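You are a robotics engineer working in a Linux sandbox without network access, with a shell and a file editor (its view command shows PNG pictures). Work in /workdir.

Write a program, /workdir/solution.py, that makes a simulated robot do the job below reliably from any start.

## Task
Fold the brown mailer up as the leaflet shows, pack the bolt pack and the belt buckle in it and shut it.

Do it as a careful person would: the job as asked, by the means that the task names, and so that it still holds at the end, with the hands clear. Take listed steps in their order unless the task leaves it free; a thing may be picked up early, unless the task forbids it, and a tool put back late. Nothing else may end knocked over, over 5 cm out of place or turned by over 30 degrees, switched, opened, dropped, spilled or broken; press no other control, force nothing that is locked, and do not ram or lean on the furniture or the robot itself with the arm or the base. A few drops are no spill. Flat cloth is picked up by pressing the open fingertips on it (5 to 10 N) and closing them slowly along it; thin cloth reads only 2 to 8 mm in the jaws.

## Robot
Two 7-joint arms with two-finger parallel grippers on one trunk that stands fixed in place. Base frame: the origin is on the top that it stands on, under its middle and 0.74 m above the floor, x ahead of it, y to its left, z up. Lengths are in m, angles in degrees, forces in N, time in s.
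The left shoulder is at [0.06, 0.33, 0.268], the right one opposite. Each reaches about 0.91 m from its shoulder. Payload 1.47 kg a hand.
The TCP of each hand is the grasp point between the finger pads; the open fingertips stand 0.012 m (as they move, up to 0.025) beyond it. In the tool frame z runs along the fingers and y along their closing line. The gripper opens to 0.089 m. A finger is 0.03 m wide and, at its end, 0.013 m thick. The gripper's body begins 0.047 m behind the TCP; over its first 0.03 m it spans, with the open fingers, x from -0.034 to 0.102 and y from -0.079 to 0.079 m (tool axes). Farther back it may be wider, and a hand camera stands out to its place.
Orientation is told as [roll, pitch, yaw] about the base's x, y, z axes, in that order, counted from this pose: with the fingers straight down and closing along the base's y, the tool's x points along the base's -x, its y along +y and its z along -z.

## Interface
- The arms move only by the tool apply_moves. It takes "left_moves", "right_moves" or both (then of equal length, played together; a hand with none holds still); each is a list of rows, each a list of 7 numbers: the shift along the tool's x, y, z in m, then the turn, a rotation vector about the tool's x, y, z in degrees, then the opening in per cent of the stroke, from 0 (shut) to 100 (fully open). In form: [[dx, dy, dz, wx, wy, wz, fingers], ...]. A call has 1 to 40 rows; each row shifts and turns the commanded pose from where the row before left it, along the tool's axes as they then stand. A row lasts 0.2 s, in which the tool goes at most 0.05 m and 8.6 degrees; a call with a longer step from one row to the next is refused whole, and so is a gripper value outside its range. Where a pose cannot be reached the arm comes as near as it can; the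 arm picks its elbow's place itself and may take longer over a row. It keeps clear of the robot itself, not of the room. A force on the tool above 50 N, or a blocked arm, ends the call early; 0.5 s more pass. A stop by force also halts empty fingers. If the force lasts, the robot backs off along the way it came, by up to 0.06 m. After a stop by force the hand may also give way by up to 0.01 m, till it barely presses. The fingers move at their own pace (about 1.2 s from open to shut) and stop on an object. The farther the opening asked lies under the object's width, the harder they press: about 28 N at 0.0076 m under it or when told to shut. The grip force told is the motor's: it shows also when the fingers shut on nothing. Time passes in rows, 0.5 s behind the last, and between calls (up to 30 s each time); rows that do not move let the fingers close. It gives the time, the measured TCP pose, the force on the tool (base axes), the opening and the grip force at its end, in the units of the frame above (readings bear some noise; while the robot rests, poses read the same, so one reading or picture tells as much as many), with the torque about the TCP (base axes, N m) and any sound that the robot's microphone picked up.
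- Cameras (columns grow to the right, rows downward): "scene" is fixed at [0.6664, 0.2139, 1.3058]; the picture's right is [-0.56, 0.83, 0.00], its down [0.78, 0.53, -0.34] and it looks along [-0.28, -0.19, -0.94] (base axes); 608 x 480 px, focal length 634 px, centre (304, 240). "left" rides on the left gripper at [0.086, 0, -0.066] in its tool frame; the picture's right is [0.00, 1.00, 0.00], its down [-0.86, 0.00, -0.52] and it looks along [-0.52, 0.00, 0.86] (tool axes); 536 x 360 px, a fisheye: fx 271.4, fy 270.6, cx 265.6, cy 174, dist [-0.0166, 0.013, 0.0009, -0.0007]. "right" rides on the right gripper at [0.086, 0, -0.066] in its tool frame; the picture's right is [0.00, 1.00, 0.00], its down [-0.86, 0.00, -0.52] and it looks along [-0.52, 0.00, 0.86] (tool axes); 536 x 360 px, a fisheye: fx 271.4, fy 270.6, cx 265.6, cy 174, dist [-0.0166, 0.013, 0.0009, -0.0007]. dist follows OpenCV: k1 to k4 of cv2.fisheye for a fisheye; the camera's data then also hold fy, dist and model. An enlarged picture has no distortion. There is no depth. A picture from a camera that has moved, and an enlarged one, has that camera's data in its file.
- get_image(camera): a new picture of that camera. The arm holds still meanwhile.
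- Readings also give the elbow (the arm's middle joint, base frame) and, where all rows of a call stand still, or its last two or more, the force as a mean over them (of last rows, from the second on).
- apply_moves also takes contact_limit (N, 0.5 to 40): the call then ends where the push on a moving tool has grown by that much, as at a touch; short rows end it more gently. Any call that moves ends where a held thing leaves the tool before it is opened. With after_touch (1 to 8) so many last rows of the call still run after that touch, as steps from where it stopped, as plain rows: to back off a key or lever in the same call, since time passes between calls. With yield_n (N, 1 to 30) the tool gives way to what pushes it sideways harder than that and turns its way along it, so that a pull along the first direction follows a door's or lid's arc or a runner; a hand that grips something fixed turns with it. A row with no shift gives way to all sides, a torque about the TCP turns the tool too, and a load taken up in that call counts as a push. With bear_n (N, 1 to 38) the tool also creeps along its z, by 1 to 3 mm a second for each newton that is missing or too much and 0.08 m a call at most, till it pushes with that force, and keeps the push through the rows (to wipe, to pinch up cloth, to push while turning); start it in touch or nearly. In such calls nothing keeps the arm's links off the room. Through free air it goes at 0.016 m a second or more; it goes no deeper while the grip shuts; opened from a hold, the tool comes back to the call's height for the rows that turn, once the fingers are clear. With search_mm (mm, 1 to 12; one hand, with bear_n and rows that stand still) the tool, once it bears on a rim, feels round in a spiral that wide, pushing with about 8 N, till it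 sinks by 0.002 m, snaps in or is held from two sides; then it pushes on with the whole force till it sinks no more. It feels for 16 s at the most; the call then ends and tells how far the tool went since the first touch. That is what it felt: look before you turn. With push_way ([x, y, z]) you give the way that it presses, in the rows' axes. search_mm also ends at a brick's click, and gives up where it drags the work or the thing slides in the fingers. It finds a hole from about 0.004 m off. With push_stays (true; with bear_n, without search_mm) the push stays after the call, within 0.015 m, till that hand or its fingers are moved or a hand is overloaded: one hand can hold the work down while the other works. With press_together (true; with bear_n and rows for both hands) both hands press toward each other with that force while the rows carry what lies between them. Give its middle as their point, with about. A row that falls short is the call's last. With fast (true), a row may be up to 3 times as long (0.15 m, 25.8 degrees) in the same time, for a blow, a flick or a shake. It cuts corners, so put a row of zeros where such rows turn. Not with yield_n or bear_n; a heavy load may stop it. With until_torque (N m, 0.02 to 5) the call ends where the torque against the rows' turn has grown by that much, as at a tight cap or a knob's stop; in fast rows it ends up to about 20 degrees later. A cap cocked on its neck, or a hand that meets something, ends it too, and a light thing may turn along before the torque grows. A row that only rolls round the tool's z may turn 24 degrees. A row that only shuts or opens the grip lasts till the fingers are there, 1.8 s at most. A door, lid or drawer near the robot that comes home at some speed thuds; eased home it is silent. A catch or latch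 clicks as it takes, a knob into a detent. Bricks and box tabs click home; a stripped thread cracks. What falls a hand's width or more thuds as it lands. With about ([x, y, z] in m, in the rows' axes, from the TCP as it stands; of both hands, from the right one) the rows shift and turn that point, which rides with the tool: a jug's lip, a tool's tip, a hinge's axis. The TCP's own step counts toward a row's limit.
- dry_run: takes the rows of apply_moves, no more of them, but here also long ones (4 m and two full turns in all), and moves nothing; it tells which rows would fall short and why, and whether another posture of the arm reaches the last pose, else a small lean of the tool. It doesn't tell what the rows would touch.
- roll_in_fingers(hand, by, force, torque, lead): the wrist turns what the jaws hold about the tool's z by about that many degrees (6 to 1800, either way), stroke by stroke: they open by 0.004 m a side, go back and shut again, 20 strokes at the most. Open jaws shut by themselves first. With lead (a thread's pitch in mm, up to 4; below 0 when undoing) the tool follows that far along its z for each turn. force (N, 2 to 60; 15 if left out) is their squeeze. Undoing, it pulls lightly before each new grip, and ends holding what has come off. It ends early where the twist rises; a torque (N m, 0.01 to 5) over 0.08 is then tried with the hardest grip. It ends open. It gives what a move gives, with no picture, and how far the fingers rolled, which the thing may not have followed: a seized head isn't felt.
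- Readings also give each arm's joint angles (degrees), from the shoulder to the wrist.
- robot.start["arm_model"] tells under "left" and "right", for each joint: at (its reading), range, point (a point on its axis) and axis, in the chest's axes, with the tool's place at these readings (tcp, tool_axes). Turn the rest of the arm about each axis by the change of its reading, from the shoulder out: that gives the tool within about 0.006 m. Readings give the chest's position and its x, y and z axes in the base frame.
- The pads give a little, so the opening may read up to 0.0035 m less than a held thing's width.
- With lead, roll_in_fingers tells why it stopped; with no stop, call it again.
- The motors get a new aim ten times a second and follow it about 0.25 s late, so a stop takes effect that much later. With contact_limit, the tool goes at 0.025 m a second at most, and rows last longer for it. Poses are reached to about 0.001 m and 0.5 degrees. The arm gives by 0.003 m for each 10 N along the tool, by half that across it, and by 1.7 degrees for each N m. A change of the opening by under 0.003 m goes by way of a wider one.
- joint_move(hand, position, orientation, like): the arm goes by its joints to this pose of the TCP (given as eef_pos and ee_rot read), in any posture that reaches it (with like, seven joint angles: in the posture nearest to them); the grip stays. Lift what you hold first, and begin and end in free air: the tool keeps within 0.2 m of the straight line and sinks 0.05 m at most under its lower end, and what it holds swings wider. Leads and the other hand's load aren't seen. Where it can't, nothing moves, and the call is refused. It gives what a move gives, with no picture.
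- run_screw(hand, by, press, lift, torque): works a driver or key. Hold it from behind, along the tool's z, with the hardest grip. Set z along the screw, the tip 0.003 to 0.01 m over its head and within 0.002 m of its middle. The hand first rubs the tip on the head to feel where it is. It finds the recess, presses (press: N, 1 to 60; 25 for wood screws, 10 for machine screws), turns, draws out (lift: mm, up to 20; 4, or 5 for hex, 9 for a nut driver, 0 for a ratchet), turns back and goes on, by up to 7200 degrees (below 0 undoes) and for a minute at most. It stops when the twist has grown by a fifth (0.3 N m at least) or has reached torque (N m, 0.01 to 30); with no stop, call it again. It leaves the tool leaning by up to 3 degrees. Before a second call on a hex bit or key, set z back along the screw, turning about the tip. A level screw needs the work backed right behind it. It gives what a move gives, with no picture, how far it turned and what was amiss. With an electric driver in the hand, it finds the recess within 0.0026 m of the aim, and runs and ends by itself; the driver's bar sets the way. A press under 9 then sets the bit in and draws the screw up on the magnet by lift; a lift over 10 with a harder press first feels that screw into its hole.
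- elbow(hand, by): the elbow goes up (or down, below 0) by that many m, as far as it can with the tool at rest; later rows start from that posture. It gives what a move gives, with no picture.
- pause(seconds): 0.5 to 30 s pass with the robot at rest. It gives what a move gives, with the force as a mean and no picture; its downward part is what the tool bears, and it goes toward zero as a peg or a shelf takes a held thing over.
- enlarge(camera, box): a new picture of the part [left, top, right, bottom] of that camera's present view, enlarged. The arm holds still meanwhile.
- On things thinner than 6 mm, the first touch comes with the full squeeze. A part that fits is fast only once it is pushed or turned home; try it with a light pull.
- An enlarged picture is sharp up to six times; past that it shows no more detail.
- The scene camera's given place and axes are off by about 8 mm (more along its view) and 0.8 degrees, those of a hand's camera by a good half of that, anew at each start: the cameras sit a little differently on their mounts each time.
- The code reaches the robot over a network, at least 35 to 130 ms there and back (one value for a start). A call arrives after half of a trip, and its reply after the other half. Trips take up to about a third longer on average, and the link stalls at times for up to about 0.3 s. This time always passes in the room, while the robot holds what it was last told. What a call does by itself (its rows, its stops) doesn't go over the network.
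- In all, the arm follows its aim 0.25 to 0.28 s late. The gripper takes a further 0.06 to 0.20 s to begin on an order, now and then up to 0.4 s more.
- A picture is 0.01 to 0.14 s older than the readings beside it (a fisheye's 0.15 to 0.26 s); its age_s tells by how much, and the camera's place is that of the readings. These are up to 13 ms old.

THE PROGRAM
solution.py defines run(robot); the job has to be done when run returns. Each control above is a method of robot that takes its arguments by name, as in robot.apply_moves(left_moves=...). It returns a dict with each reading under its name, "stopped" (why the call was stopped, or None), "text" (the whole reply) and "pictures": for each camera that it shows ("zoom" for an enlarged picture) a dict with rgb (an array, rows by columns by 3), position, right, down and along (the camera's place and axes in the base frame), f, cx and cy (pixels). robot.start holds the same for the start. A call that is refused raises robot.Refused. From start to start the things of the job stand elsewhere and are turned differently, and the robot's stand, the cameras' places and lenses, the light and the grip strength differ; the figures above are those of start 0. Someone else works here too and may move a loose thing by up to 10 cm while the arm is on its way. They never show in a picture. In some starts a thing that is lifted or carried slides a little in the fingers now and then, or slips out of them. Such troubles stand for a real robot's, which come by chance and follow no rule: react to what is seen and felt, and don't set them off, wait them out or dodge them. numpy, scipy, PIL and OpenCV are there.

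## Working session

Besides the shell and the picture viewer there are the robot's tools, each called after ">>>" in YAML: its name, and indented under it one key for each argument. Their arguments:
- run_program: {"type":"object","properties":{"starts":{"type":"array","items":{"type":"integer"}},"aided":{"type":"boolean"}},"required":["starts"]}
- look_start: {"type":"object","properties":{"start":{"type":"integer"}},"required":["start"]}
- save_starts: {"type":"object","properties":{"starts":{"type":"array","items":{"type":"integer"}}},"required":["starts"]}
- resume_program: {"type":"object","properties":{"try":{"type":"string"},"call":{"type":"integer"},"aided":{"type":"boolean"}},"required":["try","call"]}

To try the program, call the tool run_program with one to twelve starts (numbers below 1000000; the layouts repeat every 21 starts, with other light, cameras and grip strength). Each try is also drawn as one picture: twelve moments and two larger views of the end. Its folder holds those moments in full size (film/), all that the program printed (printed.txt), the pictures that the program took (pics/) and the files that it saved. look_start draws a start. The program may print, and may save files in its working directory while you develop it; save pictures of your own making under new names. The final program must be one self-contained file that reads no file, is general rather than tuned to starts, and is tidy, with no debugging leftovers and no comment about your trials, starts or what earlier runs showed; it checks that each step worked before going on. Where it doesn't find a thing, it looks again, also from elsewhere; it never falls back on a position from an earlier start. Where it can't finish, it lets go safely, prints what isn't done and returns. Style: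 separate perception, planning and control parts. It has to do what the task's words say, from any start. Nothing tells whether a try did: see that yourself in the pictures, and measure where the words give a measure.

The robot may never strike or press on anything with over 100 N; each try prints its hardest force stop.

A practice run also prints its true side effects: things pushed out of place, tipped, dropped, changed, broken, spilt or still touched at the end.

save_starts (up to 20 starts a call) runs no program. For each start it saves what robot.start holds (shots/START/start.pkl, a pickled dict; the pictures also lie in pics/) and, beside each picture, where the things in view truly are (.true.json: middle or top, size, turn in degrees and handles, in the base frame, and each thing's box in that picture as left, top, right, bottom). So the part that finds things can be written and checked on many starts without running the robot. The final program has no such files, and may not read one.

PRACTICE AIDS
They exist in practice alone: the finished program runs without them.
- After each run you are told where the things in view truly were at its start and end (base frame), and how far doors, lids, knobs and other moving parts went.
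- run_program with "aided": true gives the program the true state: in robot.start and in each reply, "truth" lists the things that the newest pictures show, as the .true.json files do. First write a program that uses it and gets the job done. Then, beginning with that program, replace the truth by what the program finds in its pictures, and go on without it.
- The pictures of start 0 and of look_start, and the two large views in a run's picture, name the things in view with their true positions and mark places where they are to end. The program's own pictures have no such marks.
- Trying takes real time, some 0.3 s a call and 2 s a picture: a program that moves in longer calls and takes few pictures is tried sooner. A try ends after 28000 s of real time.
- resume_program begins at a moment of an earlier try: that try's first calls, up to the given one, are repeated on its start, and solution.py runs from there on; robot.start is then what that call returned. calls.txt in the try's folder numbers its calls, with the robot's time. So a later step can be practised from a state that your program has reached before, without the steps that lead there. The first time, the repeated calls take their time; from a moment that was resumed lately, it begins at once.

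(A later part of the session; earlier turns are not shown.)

```bash
cd /workdir; cat src/a_base.py src/b_arm.py
```

```text
"""Folds a roll-end mailer, packs a bolt pack and a belt buckle in it and shuts it."""
import cv2
import numpy as np
from scipy import ndimage
from scipy.spatial.transform import Rotation

OTHER = {'left': 'right', 'right': 'left'}
UP = np.array([0., 0., 1.])


class Trouble(Exception):
    """A step cannot be done, or did not work."""


# ====================================================================== geometry

def sin(deg):
    return np.sin(np.radians(deg))


def cos(deg):
    return np.cos(np.radians(deg))


def unit(v):
    v = np.asarray(v, float)
    return v / np.linalg.norm(v)


def turn(axis, deg):
    return Rotation.from_rotvec(unit(axis) * np.radians(deg)).as_matrix()


def wrap(deg):
    return (deg + 180) % 360 - 180


def bearing(azimuth, elevation):
    return np.array([cos(azimuth) * cos(elevation), sin(azimuth) * cos(elevation), sin(elevation)])


class Frame:
    """A frame on the table top. With side = -1 its first axis is mirrored."""

    def __init__(self, x, y, yaw, side=1):
        self.x, self.y, self.yaw = x, y, yaw
        self.origin = np.array([x, y, 0.])
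        self.axes = turn(UP, yaw) * [side, 1, 1]

    def mirrored(self, side):
        return Frame(self.x, self.y, self.yaw, side)

    def to_base(self, points):
        return np.asarray(points, float) @ self.axes.T + self.origin

    def from_base(self, points):
        return (np.asarray(points, float) - self.origin) @ self.axes

    def hand(self, tip, back, camera, width=0.):
        """The hand whose fingertips flank `tip`, with its wrist towards `back` and its camera towards `camera`."""
        z = -unit(self.axes @ back)
        y = unit(np.cross(z, self.axes @ camera))
        return Hand(self.to_base(tip) - z * finger_reach(width), np.stack([np.cross(y, z), y, z], 1), width)


STROKE = 0.089
FINGERS_DOWN = np.diag([-1., 1., -1.])


def finger_reach(width):
    """How far the fingertips stand beyond the TCP; the fingers swing on parallel links."""
    swing = (width / 2 - 0.009) / 0.055
    return 0.012 + 0.055 * (np.sqrt(1 - swing ** 2) - 0.7644)


class Hand:
    """A pose of the TCP with an opening of the fingers."""

    def __init__(self, p, R, width):
        self.p, self.R, self.width = np.asarray(p, float), R, width

    def shifted(self, by):
        return Hand(self.p + by, self.R, self.width)

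    def backed(self, by):
        return self.shifted(-by * self.R[:, 2])

    def opened(self, width):
        return Hand(self.p, self.R, width)

    def flipped(self):
        return Hand(self.p, self.R * [-1, -1, 1], self.width)


def between(path, step, swing):
    """The path cut into pieces no longer than `step` and `swing`, without its first pose."""
    out = []
    for a, b in zip(path, path[1:]):
        spin = Rotation.from_matrix(a.R.T @ b.R).as_rotvec()
        n = max(1, int(np.ceil(max(np.linalg.norm(b.p - a.p) / step, np.degrees(np.linalg.norm(spin)) / swing) - 1e-6)))
        out += [Hand(a.p + (b.p - a.p) * i / n, a.R @ Rotation.from_rotvec(spin * i / n).as_matrix(), b.width)
                for i in range(1, n + 1)]
    return out


# ====================================================================== planning: the arms

# The right arm stretched upwards, from its shoulder; the left arm is its mirror image.
JOINT_POINTS = np.array([[0, 0, 0], [0, 0, 0], [0, 0, .293], [.0525, 0, .293], [-.025, 0, .6355],
                         [-.025, 0, .6355], [-.101, 0, .7325]])
TCP_POINT, TCP_AXES = np.array([-.101, 0, .8825]), np.diag([-1., -1., 1.])
JOINT_LOW = np.array([-175, -116, -175, -3, -175, -95, -175.])
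JOINT_HIGH = np.array([175, 118, 175, 181, 175, 178, 175.])
SHOULDER = {'left': np.array([.06, .33, .268]), 'right': np.array([.06, -.33, .268])}
# Spheres that cover the links (link, x, y, z, radius) and the hand (x, y, z, radius in tool axes).
LINK_SPHERES = np.array([
    [0, 0, 0, -.22, .052], [0, 0, 0, -.15, .048], [1, 0, 0, -.07, .047], [1, 0, 0, 0, .047], [1, 0, .03, 0, .047],
    [2, 0, .08, 0, .047], [2, 0, .085, .06, .042], [2, 0, .075, .11, .047], [2, 0, .03, .14, .045],
    [2, 0, 0, .17, .045], [3, 0, 0, .21, .042], [3, .025, .005, .255, .043], [3, .0525, .02, .293, .045],
    [3, .0525, -.02, .293, .045], [4, .0525, -.085, .293, .048], [4, .015, -.09, .33, .048],
    [4, -.02, -.08, .37, .048], [4, -.025, -.02, .4, .042], [4, -.025, 0, .44, .04], [4, -.025, 0, .48, .04],
    [5, -.025, -.01, .5, .04], [5, -.025, -.045, .54, .032], [5, -.025, -.058, .59, .03],
    [5, -.025, -.045, .6355, .04], [6, -.025, .015, .6355, .042], [6, -.06, .01, .6355, .042],
    [6, -.101, 0, .625, .042], [6, -.101, 0, .68, .04], [6, -.101, 0, .73, .04]])
HAND_SPHERES = np.array([
    [0, 0, -.115, .04], [0, .022, -.075, .032], [0, -.022, -.075, .032], [0, .07, -.053, .014],
    [0, -.07, -.053, .014], [0, .055, -.07, .014], [0, -.055, -.07, .014], [.088, 0, -.07, .018],
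    [.06, 0, -.095, .012], [-.058, 0, -.1, .025], [0, 0, -.03, .025], [0, 0, .005, .018]])
RADIUS = np.r_[LINK_SPHERES[:, 4], HAND_SPHERES[:, 3]]
LINK = np.r_[LINK_SPHERES[:, 0], np.full(len(HAND_SPHERES), 7)].astype(int)
FINGER = np.arange(len(LINK)) >= len(LINK) - 2


def handedness(arm):
    return -1 if arm == 'left' else 1


def chain(arm, joints):
    """Rotation and shift of each link for a batch of postures."""
    q = np.radians(np.atleast_2d(joints))
    R, t = np.empty((8, len(q), 3, 3)), np.empty((8, len(q), 3))
    R[0], t[0] = np.eye(3), SHOULDER[arm]
    for i in range(7):
        step, c, s = np.zeros((len(q), 3, 3)), np.cos(q[:, i]), np.sin(q[:, i])
        a, b, s = (0, 1, s * handedness(arm)) if i % 2 == 0 else (2, 0, s)
        step[:, a, a], step[:, b, b], step[:, b, a], step[:, a, b], step[:, 3 - a - b, 3 - a - b] = c, c, s, -s, 1
        R[i + 1] = R[i] @ step
        t[i + 1] = t[i] + (R[i] - R[i + 1]) @ JOINT_POINTS[i]
    return R, t


def tool_pose(arm, joints):
    R, t = chain(arm, joints)
    return R[7] @ TCP_POINT + t[7], R[7] @ TCP_AXES


def solve(arm, hand, joints, rounds):
    """Least-motion inverse kinematics from a batch of postures; also tells which of them arrive."""
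    q = np.array(np.atleast_2d(joints), float)
    for k in range(rounds + 1):
        R, t = chain(arm, q)
        tcp = R[7] @ TCP_POINT + t[7]
        miss = np.c_[hand.p - tcp, .3 * Rotation.from_matrix(hand.R @ (R[7] @ TCP_AXES).transpose(0, 2, 1)).as_rotvec()]
        worst = np.abs(miss).max(1)
        if k == rounds or worst.max() < 2e-4:
            return q, worst < 6e-4
        axes = np.stack([R[i][:, :, 1] if i % 2 else R[i][:, :, 2] * handedness(arm) for i in range(7)], 1)
        levers = tcp[:, None] - np.stack([R[i] @ JOINT_POINTS[i] + t[i] for i in range(7)], 1)
        J = np.concatenate([np.cross(axes, levers), .3 * axes], 2)
        dq = (J @ np.linalg.solve(J.transpose(0, 2, 1) @ J + 1e-5 * np.eye(6), miss[..., None]))[..., 0]
        dq *= np.minimum(1, .4 / (np.abs(dq).max(1, keepdims=True) + 1e-9))
        q = np.clip(q + np.degrees(dq), JOINT_LOW, JOINT_HIGH)


def spheres(arm, joints):
    R, t = chain(arm, joints)
    centres = np.vstack([LINK_SPHERES[:, 1:4] * [1, handedness(arm), 1], TCP_POINT + HAND_SPHERES[:, :3] @ TCP_AXES.T])
    return np.einsum('knij,kj->nki', R[LINK], centres) + t[LINK].transpose(1, 0, 2)


def box_gap(centres, low, high):
    outside = np.maximum(np.asarray(low) - centres, centres - np.asarray(high))
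    return np.linalg.norm(np.maximum(outside, 0), axis=-1) + np.minimum(outside.max(-1), 0)


def sphere_gap(a, radius_a, b, radius_b):
    square = (a * a).sum(-1)[:, :, None] + (b * b).sum(-1)[:, None] - 2 * a @ b.transpose(0, 2, 1)
    return (np.sqrt(np.maximum(square, 0)) - radius_a[:, None] - radius_b).min((1, 2))


class Room:
    """What the arms have to keep clear of, told from the table's front left corner."""

    def __init__(self, front, end):
        self.front, self.end = front, end
        self.fixed = [((front - .235, end + .02, -1), (front - .2, end + .06, 2)),        # shelf post
                      ((-1, end + .02, .24), (front - .2, 2, .30)),                       # shelf boards
                      ((-1, end + .02, .68), (front - .2, 2, .76)),
                      ((-1, -2, -1), (front - .68, 2, 2)),                                # wall
                      ((-1, -.25, -1), (front - .47, .25, .33)),                          # leaflets
                      ((-1, -1.2, -1), (front - .42, end - .95, .33)),
                      ((-.02, -.02, -1), (.02, .02, 1.2)), ((-.07, -.035, -1), (.075, .035, .115))]   # trunk
        self.table = ((-1, -2, -.1), (front, end, .035))
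        self.work = []

    def gap(self, arm, joints, other, working=False):
        """The least clearance in each posture. A working hand may be at the table and at the work."""
        c = spheres(arm, joints)
        moving, near = LINK >= 2, (LINK >= 3) & ((LINK < 7) | (not working))
        gaps = [(box_gap(c[:, moving], *box) - RADIUS[moving]).min(1) for box in self.fixed]
        gaps.append((box_gap(c[:, near], *self.table) - RADIUS[near]).min(1))
        body = (LINK == 7) & ~FINGER
        gaps.append((box_gap(c[:, body], (-1, -2, -.04), (self.front, self.end, -.008)) - RADIUS[body]).min(1))
        gaps += [(box_gap(frame.from_base(c[:, near]), *box) - RADIUS[near]).min(1) for frame, box in self.work]
        for a, b in ((LINK >= 5, LINK <= 2), (LINK == 7, (LINK == 3) | (LINK == 4))):
            gaps.append(sphere_gap(c[:, a], RADIUS[a], c[:, b], RADIUS[b]))
        if other is not None:
            gaps.append(sphere_gap(c[:, moving], RADIUS[moving], spheres(OTHER[arm], other), RADIUS))
        return np.min(gaps, 0)


def follow(arm, joints, path):
    """The postures along a path of the hand, for a batch of first postures."""
    track, arrived = [], True
    for hand in [path[0]] + between(path, .04, 14):
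        joints, good = solve(arm, hand, joints, 5)
        track.append(joints)
        arrived = arrived & good
    return np.array(track), arrived


def comfort(room, arm, track, other):
    """A length that grows with clearance and with the distance from joint limits and from a straight wrist or elbow."""
    gap = room.gap(arm, track.reshape(-1, 7), other, working=True).reshape(track.shape[:2]).min(0)
    slack = np.minimum(track - JOINT_LOW, JOINT_HIGH - track) + [0, 0, 0, 12, 0, 0, 0]
    slack = np.minimum(slack.min(2), np.minimum(np.abs(track[..., 5]), track[..., 3] - 15)).min(0)
    return np.minimum(np.minimum(gap, .0016 * slack), .04)


def best_postures(room, arm, paths, now, other, tries=70):
    """(comfort, path, first posture, last posture) for ways to work along one of the paths, the best first."""
    seeds = np.random.default_rng(0).uniform([-90, -50, -90, 60, -170, -70, -150], [110, 80, 150, 160, 170, 130, 150], (tries, 7))
    seeds[:tries // 2, 4] *= .35
    seeds[:tries // 2, 5] = 65
    seeds[0] = now
    found = []
    for path in paths:
        first, good = solve(arm, path[0], seeds, 30)
        if good.any():
            track, good = follow(arm, first[good], path)
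            track = track[:, good]
            if good.any():
                found += [(c, path, a, b) for c, a, b in zip(comfort(room, arm, track, other), track[0], track[-1])]
    return sorted(found, key=lambda f: 2.5e-5 * np.linalg.norm(f[2] - now) - f[0])


def route(room, arm, start, goal, other):
    """Postures through which straight joint moves lead clear from start to goal, or None."""
    ends = np.array([start, goal])
    end_gaps = room.gap(arm, ends, other)

    def free(a, b):
        line = np.linspace(a, b, int(np.abs(b - a).max() / 3) + 3)
        tcp = tool_pose(arm, line)[0]
        chord = np.linspace(tcp[0], tcp[-1], len(tcp))
        if np.linalg.norm(tcp - chord, axis=1).max() > .17 or tcp[:, 2].min() < min(tcp[0, 2], tcp[-1, 2]) - .04:
            return False
        away = np.abs(line[:, None] - ends).max(2)
        wanted = np.minimum(.03, (end_gaps - .003 + .0005 * away).min(1))
        return bool((room.gap(arm, line, other) > wanted).all())

    rng = np.random.default_rng(0)
    trees = [[[start]], [[goal]]]
    way = [start, goal] if free(start, goal) else None
    for k in range(1500):
        if way:
            break
        grown, far = trees[k % 2], trees[1 - k % 2]
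        aim = np.clip(ends[rng.integers(2)] + rng.normal(size=7) * rng.uniform(15, 70), JOINT_LOW + 8, JOINT_HIGH - 8)
        branch = min(grown, key=lambda b: np.linalg.norm(b[-1] - aim))
        tip = branch[-1] + (aim - branch[-1]) * min(1, rng.uniform(15, 70) / np.linalg.norm(aim - branch[-1]))
        if not free(branch[-1], tip):
            continue
        grown.append(branch + [tip])
        meeting = min(far, key=lambda b: np.linalg.norm(b[-1] - tip))
        steps = list(np.linspace(tip, meeting[-1], int(np.linalg.norm(meeting[-1] - tip) / 70) + 2))
        if all(free(a, b) for a, b in zip(steps, steps[1:])):
            way = (branch + steps[:-1] + meeting[::-1])[::-1 if k % 2 else 1]
    if way is None:
        return None
    short, i = [], 0
    while i < len(way) - 1:
        i = next(j for j in range(len(way) - 1, i, -1) if j == i + 1 or free(way[i], way[j]))
        short.append(way[i])
    return short
```

```bash
cd /workdir; cat src/d_strokes.py src/e_control.py dev/dbg.py dev/mk.sh dev/last.sh
```

```text
# ====================================================================== planning: the strokes
# The mailer's frame: u along the front wall, v from the front wall to the lid, z up, from the floor's middle.

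HALF_DEPTH, WALL, CARD = .0565, .063, .003
U, V = np.array([1., 0., 0.]), np.array([0., 1., 0.])


def hinged(hinge_v, angle, out, reach, u):
    """A point `reach` from the front (out = -1) or back (out = 1) hinge, and that panel's length and inner normal."""
    along, normal = np.array([0, out * cos(angle), sin(angle)]), np.array([0, -out * sin(angle), cos(angle)])
    return np.array([u, hinge_v, CARD / 2]) + reach * along, along, normal


def pinch(frame, out, angle, reach, u, skew, width):
    """The hand that pinches the front wall or the lid at a fold angle, leaning by `skew` towards +u."""
    tip, along, normal = hinged(out * HALF_DEPTH, angle, out, reach, u)
    return frame.hand(tip, along * cos(skew) + U * sin(skew), along * sin(skew) - U * cos(skew), width)


def wall_grip(frame, angle, width=0.):
    """The hand that grips the front wall from above, away from the side that is worked on."""
    tip, along, _ = hinged(-HALF_DEPTH, angle, -1, .025, -.055)
    return frame.hand(tip, along * cos(10) - U * sin(10), -U, width)


def paddle(frame, u, v, z=.028, roll=0):
    """The shut fingers as a paddle that reaches in from the side, its camera rolled towards the front."""
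    return frame.hand((u, v, z), bearing(0, 33), bearing(-90, 90 - roll))


def flap_pinch(frame, raised, bent, width=0.):
    """The hand that pinches the side flap's end, with its outer wall raised and its top crease bent."""
    knee = np.array([.0933, 0, CARD / 2]) + (WALL - .004 * bent / 80) * bearing(0, raised)
    return frame.hand(knee + .04 * bearing(0, raised + bent), bearing(0, raised + bent), V, width)


def straddle(frame, u, z, pitch, width=.06):
    """The hand astride the side wall, told by the tip of its inner finger."""
    middle = np.array([u, -.005, z]) - width / 2 * bearing(0, pitch + 90)
    return frame.hand(middle, bearing(0, pitch), -V, width)


# ====================================================================== control

class Arms:
    """Moves the arms and keeps the newest readings."""

    def __init__(self, robot, room):
        self.robot, self.room, self.reply = robot, room, robot.start
        self.aim = {}
        for arm in OTHER:
            self.aim[arm] = self.measured(arm)
        self.pinning = set()

    def measured(self, arm):
        R = Rotation.from_euler('xyz', self.reply[arm + '_ee_rot'], degrees=True).as_matrix() @ FINGERS_DOWN
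        width = self.aim[arm].width if arm in self.aim else self.opening(arm)
        return Hand(self.reply[arm + '_eef_pos'], R, width)

    def joints(self, arm):
        return np.array(self.reply[arm + '_joint angles'], float)

    def opening(self, arm):
        return float(np.clip(self.reply[arm + '_gripper_width'], 0, STROKE))

    def force(self, arm):
        return np.array(self.reply[arm + '_ft_force'], float)

    def move(self, arm, path, step=.04, swing=8, **options):
        """Takes the hand along the path. Tells whether a touch, where one was asked for, ended the move."""
        hands = between([self.aim[arm]] + list(path), step, swing)
        for k in range(0, len(hands), 40):
            rows = []
            for hand in hands[k:k + 40]:
                last, self.aim[arm] = self.aim[arm], hand
                spin = np.degrees(Rotation.from_matrix(last.R.T @ hand.R).as_rotvec())
                rows.append([float(x) for x in (*last.R.T @ (hand.p - last.p), *spin, min(100, 100 * hand.width / STROKE))])
            self.reply = self.robot.apply_moves(**{arm + '_moves': rows}, **options)
            stopped = self.reply['stopped'] or ''
            short = np.linalg.norm(self.measured(arm).p - self.aim[arm].p) > .007 and 'bear_n' not in options
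            if stopped or short or 'bear_n' in options:
                self.aim[arm] = self.measured(arm)
            if 'changed by as much' in stopped:
                return True
            if stopped or short:
                raise Trouble(f'the {arm} arm did not get through: {stopped or "it fell short"}')
        return False

    def grip(self, arm, width):
        self.move(arm, [self.aim[arm].opened(width)])

    def prepare(self, arm, path, either_way=True):
        """Brings the hand to the first pose of a path, in a posture that suits all of it.

        Gives the path, turned by half a turn about the fingers if that suits the arm better."""
        paths = [path, [hand.flipped() for hand in path]] if either_way else [path]
        now, other = self.joints(arm), self.joints(OTHER[arm])
        for score, path, first, _ in best_postures(self.room, arm, paths, now, other)[:6]:
            way = route(self.room, arm, now, first, other) if score > .004 else None
            if way:
                trace('prepare', arm, np.round(first), '%.3f' % score, len(way))
                for posture in way[:-1]:
                    p, R = tool_pose(arm, posture)
                    self.swing(arm, Hand(p[0], R[0], self.aim[arm].width), posture)
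                self.swing(arm, path[0].opened(self.aim[arm].width), first)
                return path
        raise Trouble(f'the {arm} arm finds no way to its work')

    def swing(self, arm, hand, posture):
        angles = Rotation.from_matrix(hand.R @ FINGERS_DOWN).as_euler('xyz', degrees=True)
        self.reply = self.robot.joint_move(hand=arm, position=hand.p.tolist(), orientation=angles.tolist(), like=posture.tolist())
        self.aim[arm] = hand
        if self.reply['stopped']:
            self.aim[arm] = self.measured(arm)
            raise Trouble(f'the {arm} arm was stopped on its way: {self.reply["stopped"]}')

    def pin(self, arm, newtons):
        """Presses the fingers on what lies just before them, and leaves them pressing."""
        self.move(arm, [self.aim[arm]] * 2, bear_n=newtons, push_stays=True)
        self.pinning.add(arm)

    def unpin(self, arm):
        self.pinning.discard(arm)
        self.reply = self.robot.apply_moves(**{arm + '_moves': [[0, 0, -.012, 0, 0, 0, 100 * self.aim[arm].width / STROKE]] * 2})
        self.aim[arm] = self.measured(arm)


LOG = open('log.txt', 'w')
np.set_printoptions(precision=4, suppress=True, linewidth=200)
def trace(*a):
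    print(*a, file=LOG, flush=True)
def truth(r, name):
    for t in r.get('truth', []):
        if t['name'] == name: return t
SHORT = lambda n: ''.join(w[0] for w in n.replace('brown mailer ', '').split())
def state(r):
    m = truth(r, 'brown mailer')
    return 't%.0f ' % r['t'] + (f"M{m['centre']} y{m['yaw']:.0f} t{m['tilt']} " if m else '') + ' '.join(f"{SHORT(t['name'])}={t['now']:.0f}" for t in sorted(r.get('truth', []), key=lambda t: t['name']) if 'now' in t and abs(t['now']) > 0.9 and 'mailer' in t['name'])
def true_frame(r):
    m = truth(r, 'brown mailer'); return Frame(*m['centre'][:2], m['yaw'])
CAM = {}
def zoom(robot, X, rad):
    if not CAM: CAM.update(robot.start['pictures']['scene'] if 'scene' in robot.start.get('pictures', {}) else robot.get_image(camera='scene')['pictures']['scene'])
    p = CAM; d = np.array(X) - p['position']; z = d @ p['along']
    c = np.array([p['cx'] + p['f'] * (d @ p['right']) / z, p['cy'] + p['f'] * (d @ p['down']) / z]); h = min(239, rad * p['f'] / np.linalg.norm(d)); w = h * 608 / 480
    c = np.clip(c, [w, h], [608 - w, 480 - h])
    return robot.enlarge(camera='scene', box=[int(c[0] - w), int(c[1] - h), int(c[0] + w), int(c[1] + h)])
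#!/bin/bash
cd /workdir; cat src/[a-f]_*.py dev/dbg.py dev/$1.py > solution.py
#!/bin/bash
ls -dt /workdir/runs/* | head -1
```

```bash
cd /workdir; cat dev/fake.py dev/off.py
```

```text
# own rough MuJoCo model of card + floating grippers, with the robot's API (kinematic arms)
import mujoco
from PIL import Image,ImageDraw
EAR=[(.09,.0595),(.138,.0595),(.142,.0635),(.142,.1012),(.1175,.115),(.09,.117)]
WING=[(.0827,.1225),(.0905,.124),(.103,.1305),(.117,.1425),(.1355,.168),(.1355,.2025),(.0827,.222)]
def rect(a,b,c,d): return [(a,c),(b,c),(b,d),(a,d)]
PAN=[('floor',None,rect(-.0933,.0933,-.0565,.0565),None,None,0),
 ('front wall','floor',rect(-.09,.09,-.1192,-.0565),(0,-.0565),(-1,0),.18),
 ('back wall','floor',rect(-.09,.09,.0565,.1194),(0,.0565),(1,0),.18),
 ('lid','back wall',rect(-.0827,.0827,.1194,.229),(0,.1194),(1,0),.165),
 ('tuck flap','lid',[(-.077,.229),(.077,.229),(.077,.265),(.071,.279),(.057,.2845),(-.057,.2845),(-.071,.279),(-.077,.265)],(0,.229),(1,0),.154)]
for s,n in((1,'right'),(-1,'left')):
    m=lambda P,t=1:[(s*a,t*b) for a,b in P]
    PAN+=[(n+' front ear','front wall',m(EAR,-1),(s*.09,0),(0,-s),.057),(n+' back ear','back wall',m(EAR),(s*.09,0),(0,-s),.057),
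     (n+' outer wall','floor',m([(.0933,-.0555),(.099,-.0577),(.1562,-.0577),(.1562,.0577),(.099,.0577),(.0933,.0555)]),(s*.0933,0),(0,-s),.113),
     (n+' wall top',n+' outer wall',m(rect(.1562,.163,-.053,.053)),(s*.1562,0),(0,-s),.106),
     (n+' inner wall',n+' wall top',m([(.163,-.053),(.2235,-.0505),(.2235,.0505),(.163,.053)]),(s*.163,0),(0,-s),.106),
     (n+' lid wing','lid',m(WING),(s*.0827,0),(0,-s),.1)]
FING=[(0,0),(.008,0),(.013,-.012),(.018,-.04),(.033,-.058),(.028,-.067),(.004,-.052),(0,-.04)]
class Refused(Exception): pass
class Fake:
    Refused=Refused
    def __init__(s,st,pose=None,ang=None,physics=True,mu=.6,joints=None):
        r=start(st); s.C=CORNER[st%21]; m=truth(r,'brown mailer'); pose=pose or (*m['centre'][:2],m['yaw']); s.physics=physics; s.things=[t for t in r['truth'] if t['name'] in('bolt pack','belt buckle')]
        s.q={h:np.array((joints or {}).get(h,r[h+'_joint angles']),float) for h in OTHER}; s.cmd={h:tuple(x[0] for x in tool_pose(h,s.q[h])) for h in OTHER}; s.g={h:.089 for h in OTHER}; s.t=0; s.room=Room(*s.C); s.seen={}; s.mingap=1
        A='';vs=lambda V:' '.join('%.5f'%x for v in V for x in v)
        def body(name):
            nonlocal A
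            n,par,P,piv,ax,L=next(p for p in PAN if p[0]==name); A+=f'<mesh name="{n}" vertex="{vs([(a,b,z) for a,b in P for z in(-.0015,.0015)])}"/>'
            j='<freejoint/>' if par is None else f'<joint name="{n}" pos="{piv[0]} {piv[1]} 0" axis="{ax[0]} {ax[1]} 0" range="-100 175" armature="3e-5" damping="{.02*L}" frictionloss="{.05*L}"/>'
            at=f'pos="{pose[0]} {pose[1]} .0015" euler="0 0 {pose[2]}"' if par is None else ''
            return f'<body name="{n}" {at}>{j}<geom name="{n}" type="mesh" mesh="{n}" density="170" friction="{mu}"/>'+''.join(body(p[0]) for p in PAN if p[1]==n)+'</body>'
        card=body('floor'); G='';E='';ACT=''
        for k in(1,-1): A+=f'<mesh name="f{k}" vertex="{vs([(x,k*y,z) for y,z in FING for x in(-.015,.015)])}"/>'
        for h in OTHER:
            p,R=s.cmd[h]; at=f'pos="{vs([p])}" quat="{vs([Rotation.from_matrix(R).as_quat(scalar_first=True)])}"'; c='contype="2" conaffinity="1" '
            G+=f'<body name="m{h}" mocap="true" {at}/><body name="{h}" {at} gravcomp="1"><freejoint/><inertial pos="0 0 0" mass="1" diaginertia=".01 .01 .01"/>'
            for n,pos,size in(('palm','0 0 -.062','.03 .036 .015'),('body','0 0 -.12','.037 .05 .05'),('knuckle','0 0 -.062','.012 .079 .015'),('cam','.086 0 -.068','.016 .016 .016'),('box','-.06 0 -.1','.023 .022 .022'),('wrist','0 0 -.22','.038 .038 .05')):
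                G+=f'<geom name="{h[0]}.{n}" type="box" pos="{pos}" size="{size}" {c} friction="{mu}"/>'
            for k in(1,-1):
                G+=f'<body gravcomp="1"><inertial pos="0 0 0" mass=".05" diaginertia="1e-4 1e-4 1e-4"/><joint name="{h}y{k}" type="slide" axis="0 {k} 0" damping="40" armature=".3"/><joint name="{h}z{k}" type="slide" axis="0 0 1" damping="150" armature=".5"/><geom name="{h[0]}.f{k:+d}" type="mesh" mesh="f{k}" {c} friction="{mu+.2}"/><geom name="{h[0]}.pad{k:+d}" type="box" pos="0 {k*.0018} -.019" size=".015 .002 .019" {c} friction="1.3" condim="4"/></body>'
                ACT+=f'<position name="{h}y{k}" joint="{h}y{k}" kp="7400" forcerange="-28 28"/><position name="{h}z{k}" joint="{h}z{k}" kp="60000"/>'
            G+='</body>'; E+=f'<joint joint1="{h}y1" joint2="{h}y-1" solref=".003 1"/>'
        s.m=mujoco.MjModel.from_xml_string(f'<mujoco><option timestep=".001" integrator="implicitfast" cone="elliptic" impratio="10"><flag multiccd="enable"/></option><default><geom solref=".003 1" solimp=".98 .999 .001"/></default><asset>{A}</asset><worldbody><geom name="table" type="box" pos="{s.C[0]-.5} {s.C[1]-1} -.02" size=".5 1 .02" friction="{mu}"/>{card}{G}</worldbody><equality>{E}</equality><actuator>{ACT}</actuator></mujoco>')
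        s.d=mujoco.MjData(s.m); s.J=[s.m.joint(p[0]).id for p in PAN[1:]]; s.qa=s.m.jnt_qposadr[s.J]; s.L=np.array([p[5] for p in PAN[1:]]); s.mx=np.full(len(s.J),6.); s.th0=np.zeros(len(s.J)); s.lock=set()
        for k,mxv in (ang or {}).items():
            i=[SHORT(p[0]) for p in PAN[1:]].index(k); s.mx[i]=mxv; s.th0[i]=.6*mxv-2; s.d.qpos[s.qa[i]]=np.radians(s.th0[i]+2)
            if mxv==90 and k[1:] in('ow','wt','iw'): s.lock.add(k[0]); s.d.qpos[s.qa[i]]=np.pi/2
            if mxv==91: s.d.qpos[s.qa[i]]=np.pi/2; s.mx[i]=150; s.th0[i]=88
        s.aim={h:s.cmd[h] for h in OTHER}; s.w={h:.089 for h in OTHER}; s.F={h:np.zeros(3) for h in OTHER}; s.film=[]; s.quiet=False
        for h in OTHER:
            for k in(1,-1): s.d.joint(f'{h}y{k}').qpos=.0445; s.d.joint(f'{h}z{k}').qpos=.012
        s.ids={h:(s.m.body(h).id,s.m.joint(s.m.body(h).jntadr[0]).qposadr[0],s.m.body(h).dofadr[0],[s.m.actuator(f'{h}{a}{k}').id for a in'yz' for k in(1,-1)],s.m.joint(f'{h}y1').qposadr[0]) for h in OTHER}
        mujoco.mj_forward(s.m,s.d); s.run(.5); s.start=s.reply(None)
    def run(s,T):
        s.t+=T
        if not s.physics:
            for h in OTHER: s.aim[h]=s.cmd[h]; s.w[h]=s.g[h]; s.teleport(h)
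            return
        d=s.d;m=s.m
        for _ in range(int(round(T/.004))):
            th=np.degrees(d.qpos[s.qa]); s.mx=np.maximum(s.mx,th); span=np.maximum(.55*s.mx,6)
            s.th0=np.clip(s.th0,th-span,th+27.5); s.th0+=np.maximum(.6*th-2-s.th0,0)*.004/3; k=s.L*1.05/np.radians(span); rest=s.th0.copy()
            for n in('l','r'):
                I=[i for i,p in enumerate(PAN[1:]) if SHORT(p[0]) in(n+'ow',n+'wt',n+'iw')]
                e=d.body(('left' if n=='l' else 'right')+' inner wall'); f=d.body('floor'); P=f.xmat.reshape(3,3).T@(e.xpos+e.xmat.reshape(3,3)@[.2235*(1 if n=='r' else -1),0,0]-f.xpos)
                if abs(abs(P[0])-.0863)<.002 and P[2]<.006 and th[I].sum()>250: s.lock.add(n)
                if n in s.lock: k[I]=3; rest[I]=90
            m.jnt_stiffness[s.J]=k; m.qpos_spring[s.qa]=np.radians(rest)
            for h in OTHER:
                b,qa,da,act,fy=s.ids[h]; p,R=s.aim[h]; P,Q=s.cmd[h]
                if s.aim[h] is not s.cmd[h]: s.aim[h]=(p+(P-p)*.04,R@Rotation.from_rotvec(Rotation.from_matrix(R.T@Q).as_rotvec()*.04).as_matrix())
                p,R=s.aim[h]; Rn=d.xmat[b].reshape(3,3); e=Rn.T@R
                F=5000*(p-d.qpos[qa:qa+3]); d.qfrc_applied[da:da+3]=F-140*d.qvel[da:da+3]; s.F[h]=.9*s.F[h]-.1*d.qfrc_applied[da:da+3]
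                d.qfrc_applied[da+3:da+6]=34*.5*np.array([e[2,1]-e[1,2],e[0,2]-e[2,0],e[1,0]-e[0,1]])-1.1*d.qvel[da+3:da+6]
                g=s.g[h] if s.g[h]>0 else -.006; s.w[h]+=np.clip(g-s.w[h],-.0003,.0003); d.ctrl[act[:2]]=s.w[h]/2; d.ctrl[act[2:]]=finger_reach(max(0,2*d.qpos[fy]))
            mujoco.mj_step(m,d,4)
        f=np.zeros(6)
        for i in range(d.ncon):
            a,b=(m.geom(g).name for g in d.contact[i].geom)
            if ('.' in a)!=('.' in b):
                mujoco.mj_contactForce(m,d,i,f); a,b=(a,b) if '.' in a else (b,a); k=a+':'+SHORT(b); s.seen[k]=max(s.seen.get(k,0),f[0])
    def teleport(s,h):
        b,qa,da,act,fy=s.ids[h]; s.aim[h]=s.cmd[h]; s.d.qpos[qa:qa+3]=s.cmd[h][0]; s.d.qpos[qa+3:qa+7]=Rotation.from_matrix(s.cmd[h][1]).as_quat(scalar_first=True); mujoco.mj_kinematics(s.m,s.d)
    def pose(s,h): b=s.d.body(h); return b.xpos.copy(),b.xmat.reshape(3,3).copy()
    def reply(s,stopped):
        r={'t':s.t,'stopped':stopped,'text':'','pictures':{}}
        for h in OTHER:
            p,R=s.pose(h); r.update({h+'_eef_pos':p,h+'_ee_rot':Rotation.from_matrix(R@FINGERS_DOWN).as_euler('xyz',degrees=True),h+'_ft_force':s.F[h].copy(),h+'_gripper_width':2*s.d.qpos[s.ids[h][4]] if s.physics else s.g[h],h+'_joint angles':s.q[h]})
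        f=s.d.body('floor'); R=f.xmat.reshape(3,3)
        r['truth']=s.things+[{'name':'brown mailer','centre':[round(float(x),3) for x in f.xpos],'yaw':np.degrees(np.arctan2(R[1,0],R[0,0])),'tilt':int(np.degrees(np.arccos(min(1,R[2,2]))))}]+[{'name':'brown mailer '+p[0],'now':np.degrees(s.d.qpos[a])} for p,a in zip(PAN[1:],s.qa)]
        if not s.quiet and s.t>.6 and s.physics: print(state(r),'|',' '.join('%s=%.0f'%kv for kv in s.seen.items() if kv[1]>.3),'LOCK'+''.join(s.lock) if s.lock else '')
        s.seen={}; return r
    def apply_moves(s,left_moves=None,right_moves=None,contact_limit=None,bear_n=None,push_stays=False,**kw):
        W={h:m for h,m in(('left',left_moves),('right',right_moves)) if m}; stopped=None; F0={h:s.F[h].copy() for h in W}
        def bear():
            for _ in range(200):
                e={h:bear_n+s.F[h]@s.cmd[h][1][:,2] for h in W}
                for h in W: p,R=s.cmd[h]; s.cmd[h]=(p+R[:,2]*np.clip(e[h]*.002,-.016,.016)*.04,R)
                s.run(.04)
                if max(map(abs,e.values()))<1: break
        if bear_n and s.physics: bear()
        for i in range(len(next(iter(W.values())))):
            a={h:s.cmd[h] for h in W}
            for h in W:
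                row=np.array(W[h][i]); assert np.linalg.norm(row[:3])<=.05 and np.linalg.norm(row[3:6])<=8.6
                s.g[h]=row[6]*.00089
            n=10 if not contact_limit else max(10,int(max(np.linalg.norm(W[h][i][:3]) for h in W)/.0005))
            for j in range(1,n+1) if s.physics else [n]:
                for h in W: row=np.array(W[h][i]); p,R=a[h]; s.cmd[h]=(p+R@row[:3]*j/n,R@Rotation.from_rotvec(np.radians(row[3:6])*j/n).as_matrix())
                s.run(.02 if s.physics else .2)
                if contact_limit and any(np.linalg.norm(s.F[h]-F0[h])>contact_limit for h in W): stopped='changed by as much'
                if any(np.linalg.norm(s.F[h])>50 for h in W): stopped='force'
                if stopped: break
            if all(not any(W[h][i][:6]) for h in W):
                for _ in range(18):
                    if any(abs(s.w[h]-(s.g[h] or -.006))>1e-4 for h in W) and s.physics: s.run(.1)
            for h in W:
                q,ok=solve(h,Hand(*s.cmd[h],0),s.q[h],10); s.q[h]=q[0]; g=s.room.gap(h,q,s.q[OTHER[h]],True)[0]; s.mingap=min(s.mingap,g)
                if not ok[0] or g<.003: print('  !! kin',h,ok,'%.3f'%g,np.round(q[0]))
            if stopped:
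                for h in W: s.cmd[h]=s.pose(h)
                break
        s.run(.5); s.snap(); return s.reply(stopped)
    def joint_move(s,hand,position,orientation,like):
        s.cmd[hand]=(np.array(position),Rotation.from_euler('xyz',orientation,degrees=True).as_matrix()@FINGERS_DOWN); s.t+=np.abs(like-s.q[hand]).max()/50; s.q[hand]=np.array(like); s.teleport(hand); s.run(.1); q=s.quiet; s.quiet=True; r=s.reply(None); s.quiet=q; return r
    def pause(s,seconds):
        s.run(min(seconds,1)); s.t+=max(0,seconds-1); th=np.degrees(s.d.qpos[s.qa]); s.th0+=np.maximum(.6*th-2-s.th0,0)*(1-np.exp(-max(0,seconds-1)/3)); s.run(.2); return s.reply(None)
    def snap(s): s.film.append((s.d.geom_xpos.copy(),s.d.geom_xmat.copy()))
    def draw(s,idx,az=-30,el=30,centre=None,scale=1300,cols=4,size=(320,300)):
        from scipy.spatial import ConvexHull
        m=s.m; w=bearing(az,el); rt=unit(np.cross(UP,w)); up=np.cross(w,rt); rows=-(-len(idx)//cols); out=Image.new('RGB',(size[0]*cols,size[1]*rows))
        for n,k in enumerate(idx):
            X,Rm=s.film[k]; c=np.array(centre if centre is not None else X[1]+[0,0,.05]); zb=np.full(size[::-1],-9.); im=np.full((size[1],size[0],3),230,np.uint8); gy,gx=np.mgrid[:size[1],:size[0]]
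                if m.geom_type[g]==7: i=m.geom_dataid[g]; V=m.mesh_vert[m.mesh_vertadr[i]:][:m.mesh_vertnum[i]].astype(float)
                else: V=np.array([(a,b,e) for a in(-1,1) for b in(-1,1) for e in(-1,1)])*m.geom_size[g]
                V=V@Rm[g].reshape(3,3).T+X[g]-c; H=ConvexHull(V); nm=m.geom(g).name; col=np.array((110,150,200) if g==0 else (200,90,90) if nm[:2]=='l.' else (90,170,90) if nm[:2]=='r.' else (230,175,110) if 'ear' not in nm and 'wing' not in nm and 'inner' not in nm else (240,215,130))
                for T,e in zip(H.simplices,H.equations):
                    if e[:3]@w<1e-3: continue
                    P=np.c_[size[0]/2+scale*V[T]@rt,size[1]/2-scale*V[T]@up]; mk=np.zeros(size[::-1],np.uint8); cv2.fillConvexPoly(mk,np.round(P*16).astype(np.int32),1,shift=4); yy,xx=np.nonzero(mk)
                    z=-(e[3]+(xx-size[0]/2)/scale*(e[:3]@rt)-(yy-size[1]/2)/scale*(e[:3]@up))/(e[:3]@w); z=np.minimum(z,(V[T]@w).max()); ok=z>zb[yy,xx]; zb[yy[ok],xx[ok]]=z[ok]; im[yy[ok],xx[ok]]=col*(.7+.3*e[:3]@unit([.5,-.3,1]))
            I=Image.fromarray(im); ImageDraw.Draw(I).text((3,3),str(k),fill=(0,0,0)); out.paste(I,(n%cols*size[0],n//cols*size[1]))
        out.save('/workdir/pics/a.png')
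# offline helpers
import sys,pickle,json,glob,os
os.chdir('/tmp')
for f in sorted(glob.glob('/workdir/src/[a-f]_*.py'))+['/workdir/dev/dbg.py']: exec(compile(open(f).read(),f,'exec'))
trace=print
CORNER={0:(.36,.49),1:(.31,.39),3:(.31,.39),6:(.31,.39),5:(.36,.39),10:(.36,.39),**{k:(.36,.44) for k in(2,4,7,8,18)},**{k:(.36,.49) for k in(13,15,16)},**{k:(.36,.54) for k in(9,11,12,14,17,19,20)}}
def start(s):
    r=pickle.load(open(f'/workdir/shots/{s}/start.pkl','rb')); T={}
    for f in glob.glob(f'/workdir/shots/{s}/pics/*.true.json')+glob.glob(f'/workdir/shots/{(s+21)%42}/pics/*.true.json'):
        for t in json.load(open(f))['things']: T.setdefault(t['name'],t)
    r['truth']=list(T.values()); return r
def why(room,arm,path,now,other):
    b=best_postures(room,arm,[path],now,other)
    if not b:
        seeds=np.random.default_rng(0).uniform(JOINT_LOW,JOINT_HIGH,(100,7))
        print('unreachable at',[i for i,h in enumerate(path) if not solve(arm,h,seeds,40)[1].any()],'of',len(path)); return
    for c,p,q,_ in b[:2]:
        T=follow(arm,q,p)[0][:,0]; C=spheres(arm,T); out={}
        for i,box in enumerate(room.fixed): out['fix%d'%i]=np.where(LINK>=2,box_gap(C,*box)-RADIUS,1)
        near=(LINK>=3)&(LINK<7); out['table']=np.where(near,box_gap(C,*room.table)-RADIUS,1)
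        out['handtable']=np.where((LINK==7)&~FINGER,box_gap(C,(-1,-2,-.04),(room.front,room.end,-.008))-RADIUS,1)
        for i,(f,box) in enumerate(room.work): out['work%d'%i]=np.where(near,box_gap(f.from_base(C),*box)-RADIUS,1)
        d=lambda a,ra,b,rb:(np.linalg.norm(a[:,:,None]-b[:,None],axis=-1)-ra[:,None]-rb).min(2)
        out['self']=np.where(LINK>=5,d(C,RADIUS,C[:,LINK<=2],RADIUS[LINK<=2]),1); m=(LINK==3)|(LINK==4); out['self2']=np.where(LINK==7,d(C,RADIUS,C[:,m],RADIUS[m]),1)
        if other is not None: out['other']=np.where(LINK>=2,d(C,RADIUS,spheres(OTHER[arm],other),RADIUS),1)
        print('  why %.3f'%c,np.round(T[0]),np.round(T[-1]),'J6min %.0f J4 %.0f-%.0f lim %.0f'%(np.abs(T[:,5]).min(),T[:,3].min(),T[:,3].max(),np.minimum(T-JOINT_LOW,JOINT_HIGH-T).min()),' '.join('%s=%.3f@%d/%d:s%d'%(k,v.min(),v.min(1).argmin(),len(T),v.min(0).argmin()-len(LINK_SPHERES)) for k,v in out.items() if v.min()<.025))
_prep=Arms.prepare
def prep(s,arm,path,*a,**k):
    try: return _prep(s,arm,path,*a,**k)
    except Trouble: why(s.room,arm,path,s.joints(arm),s.joints(OTHER[arm])); raise
Arms.prepare=prep
```

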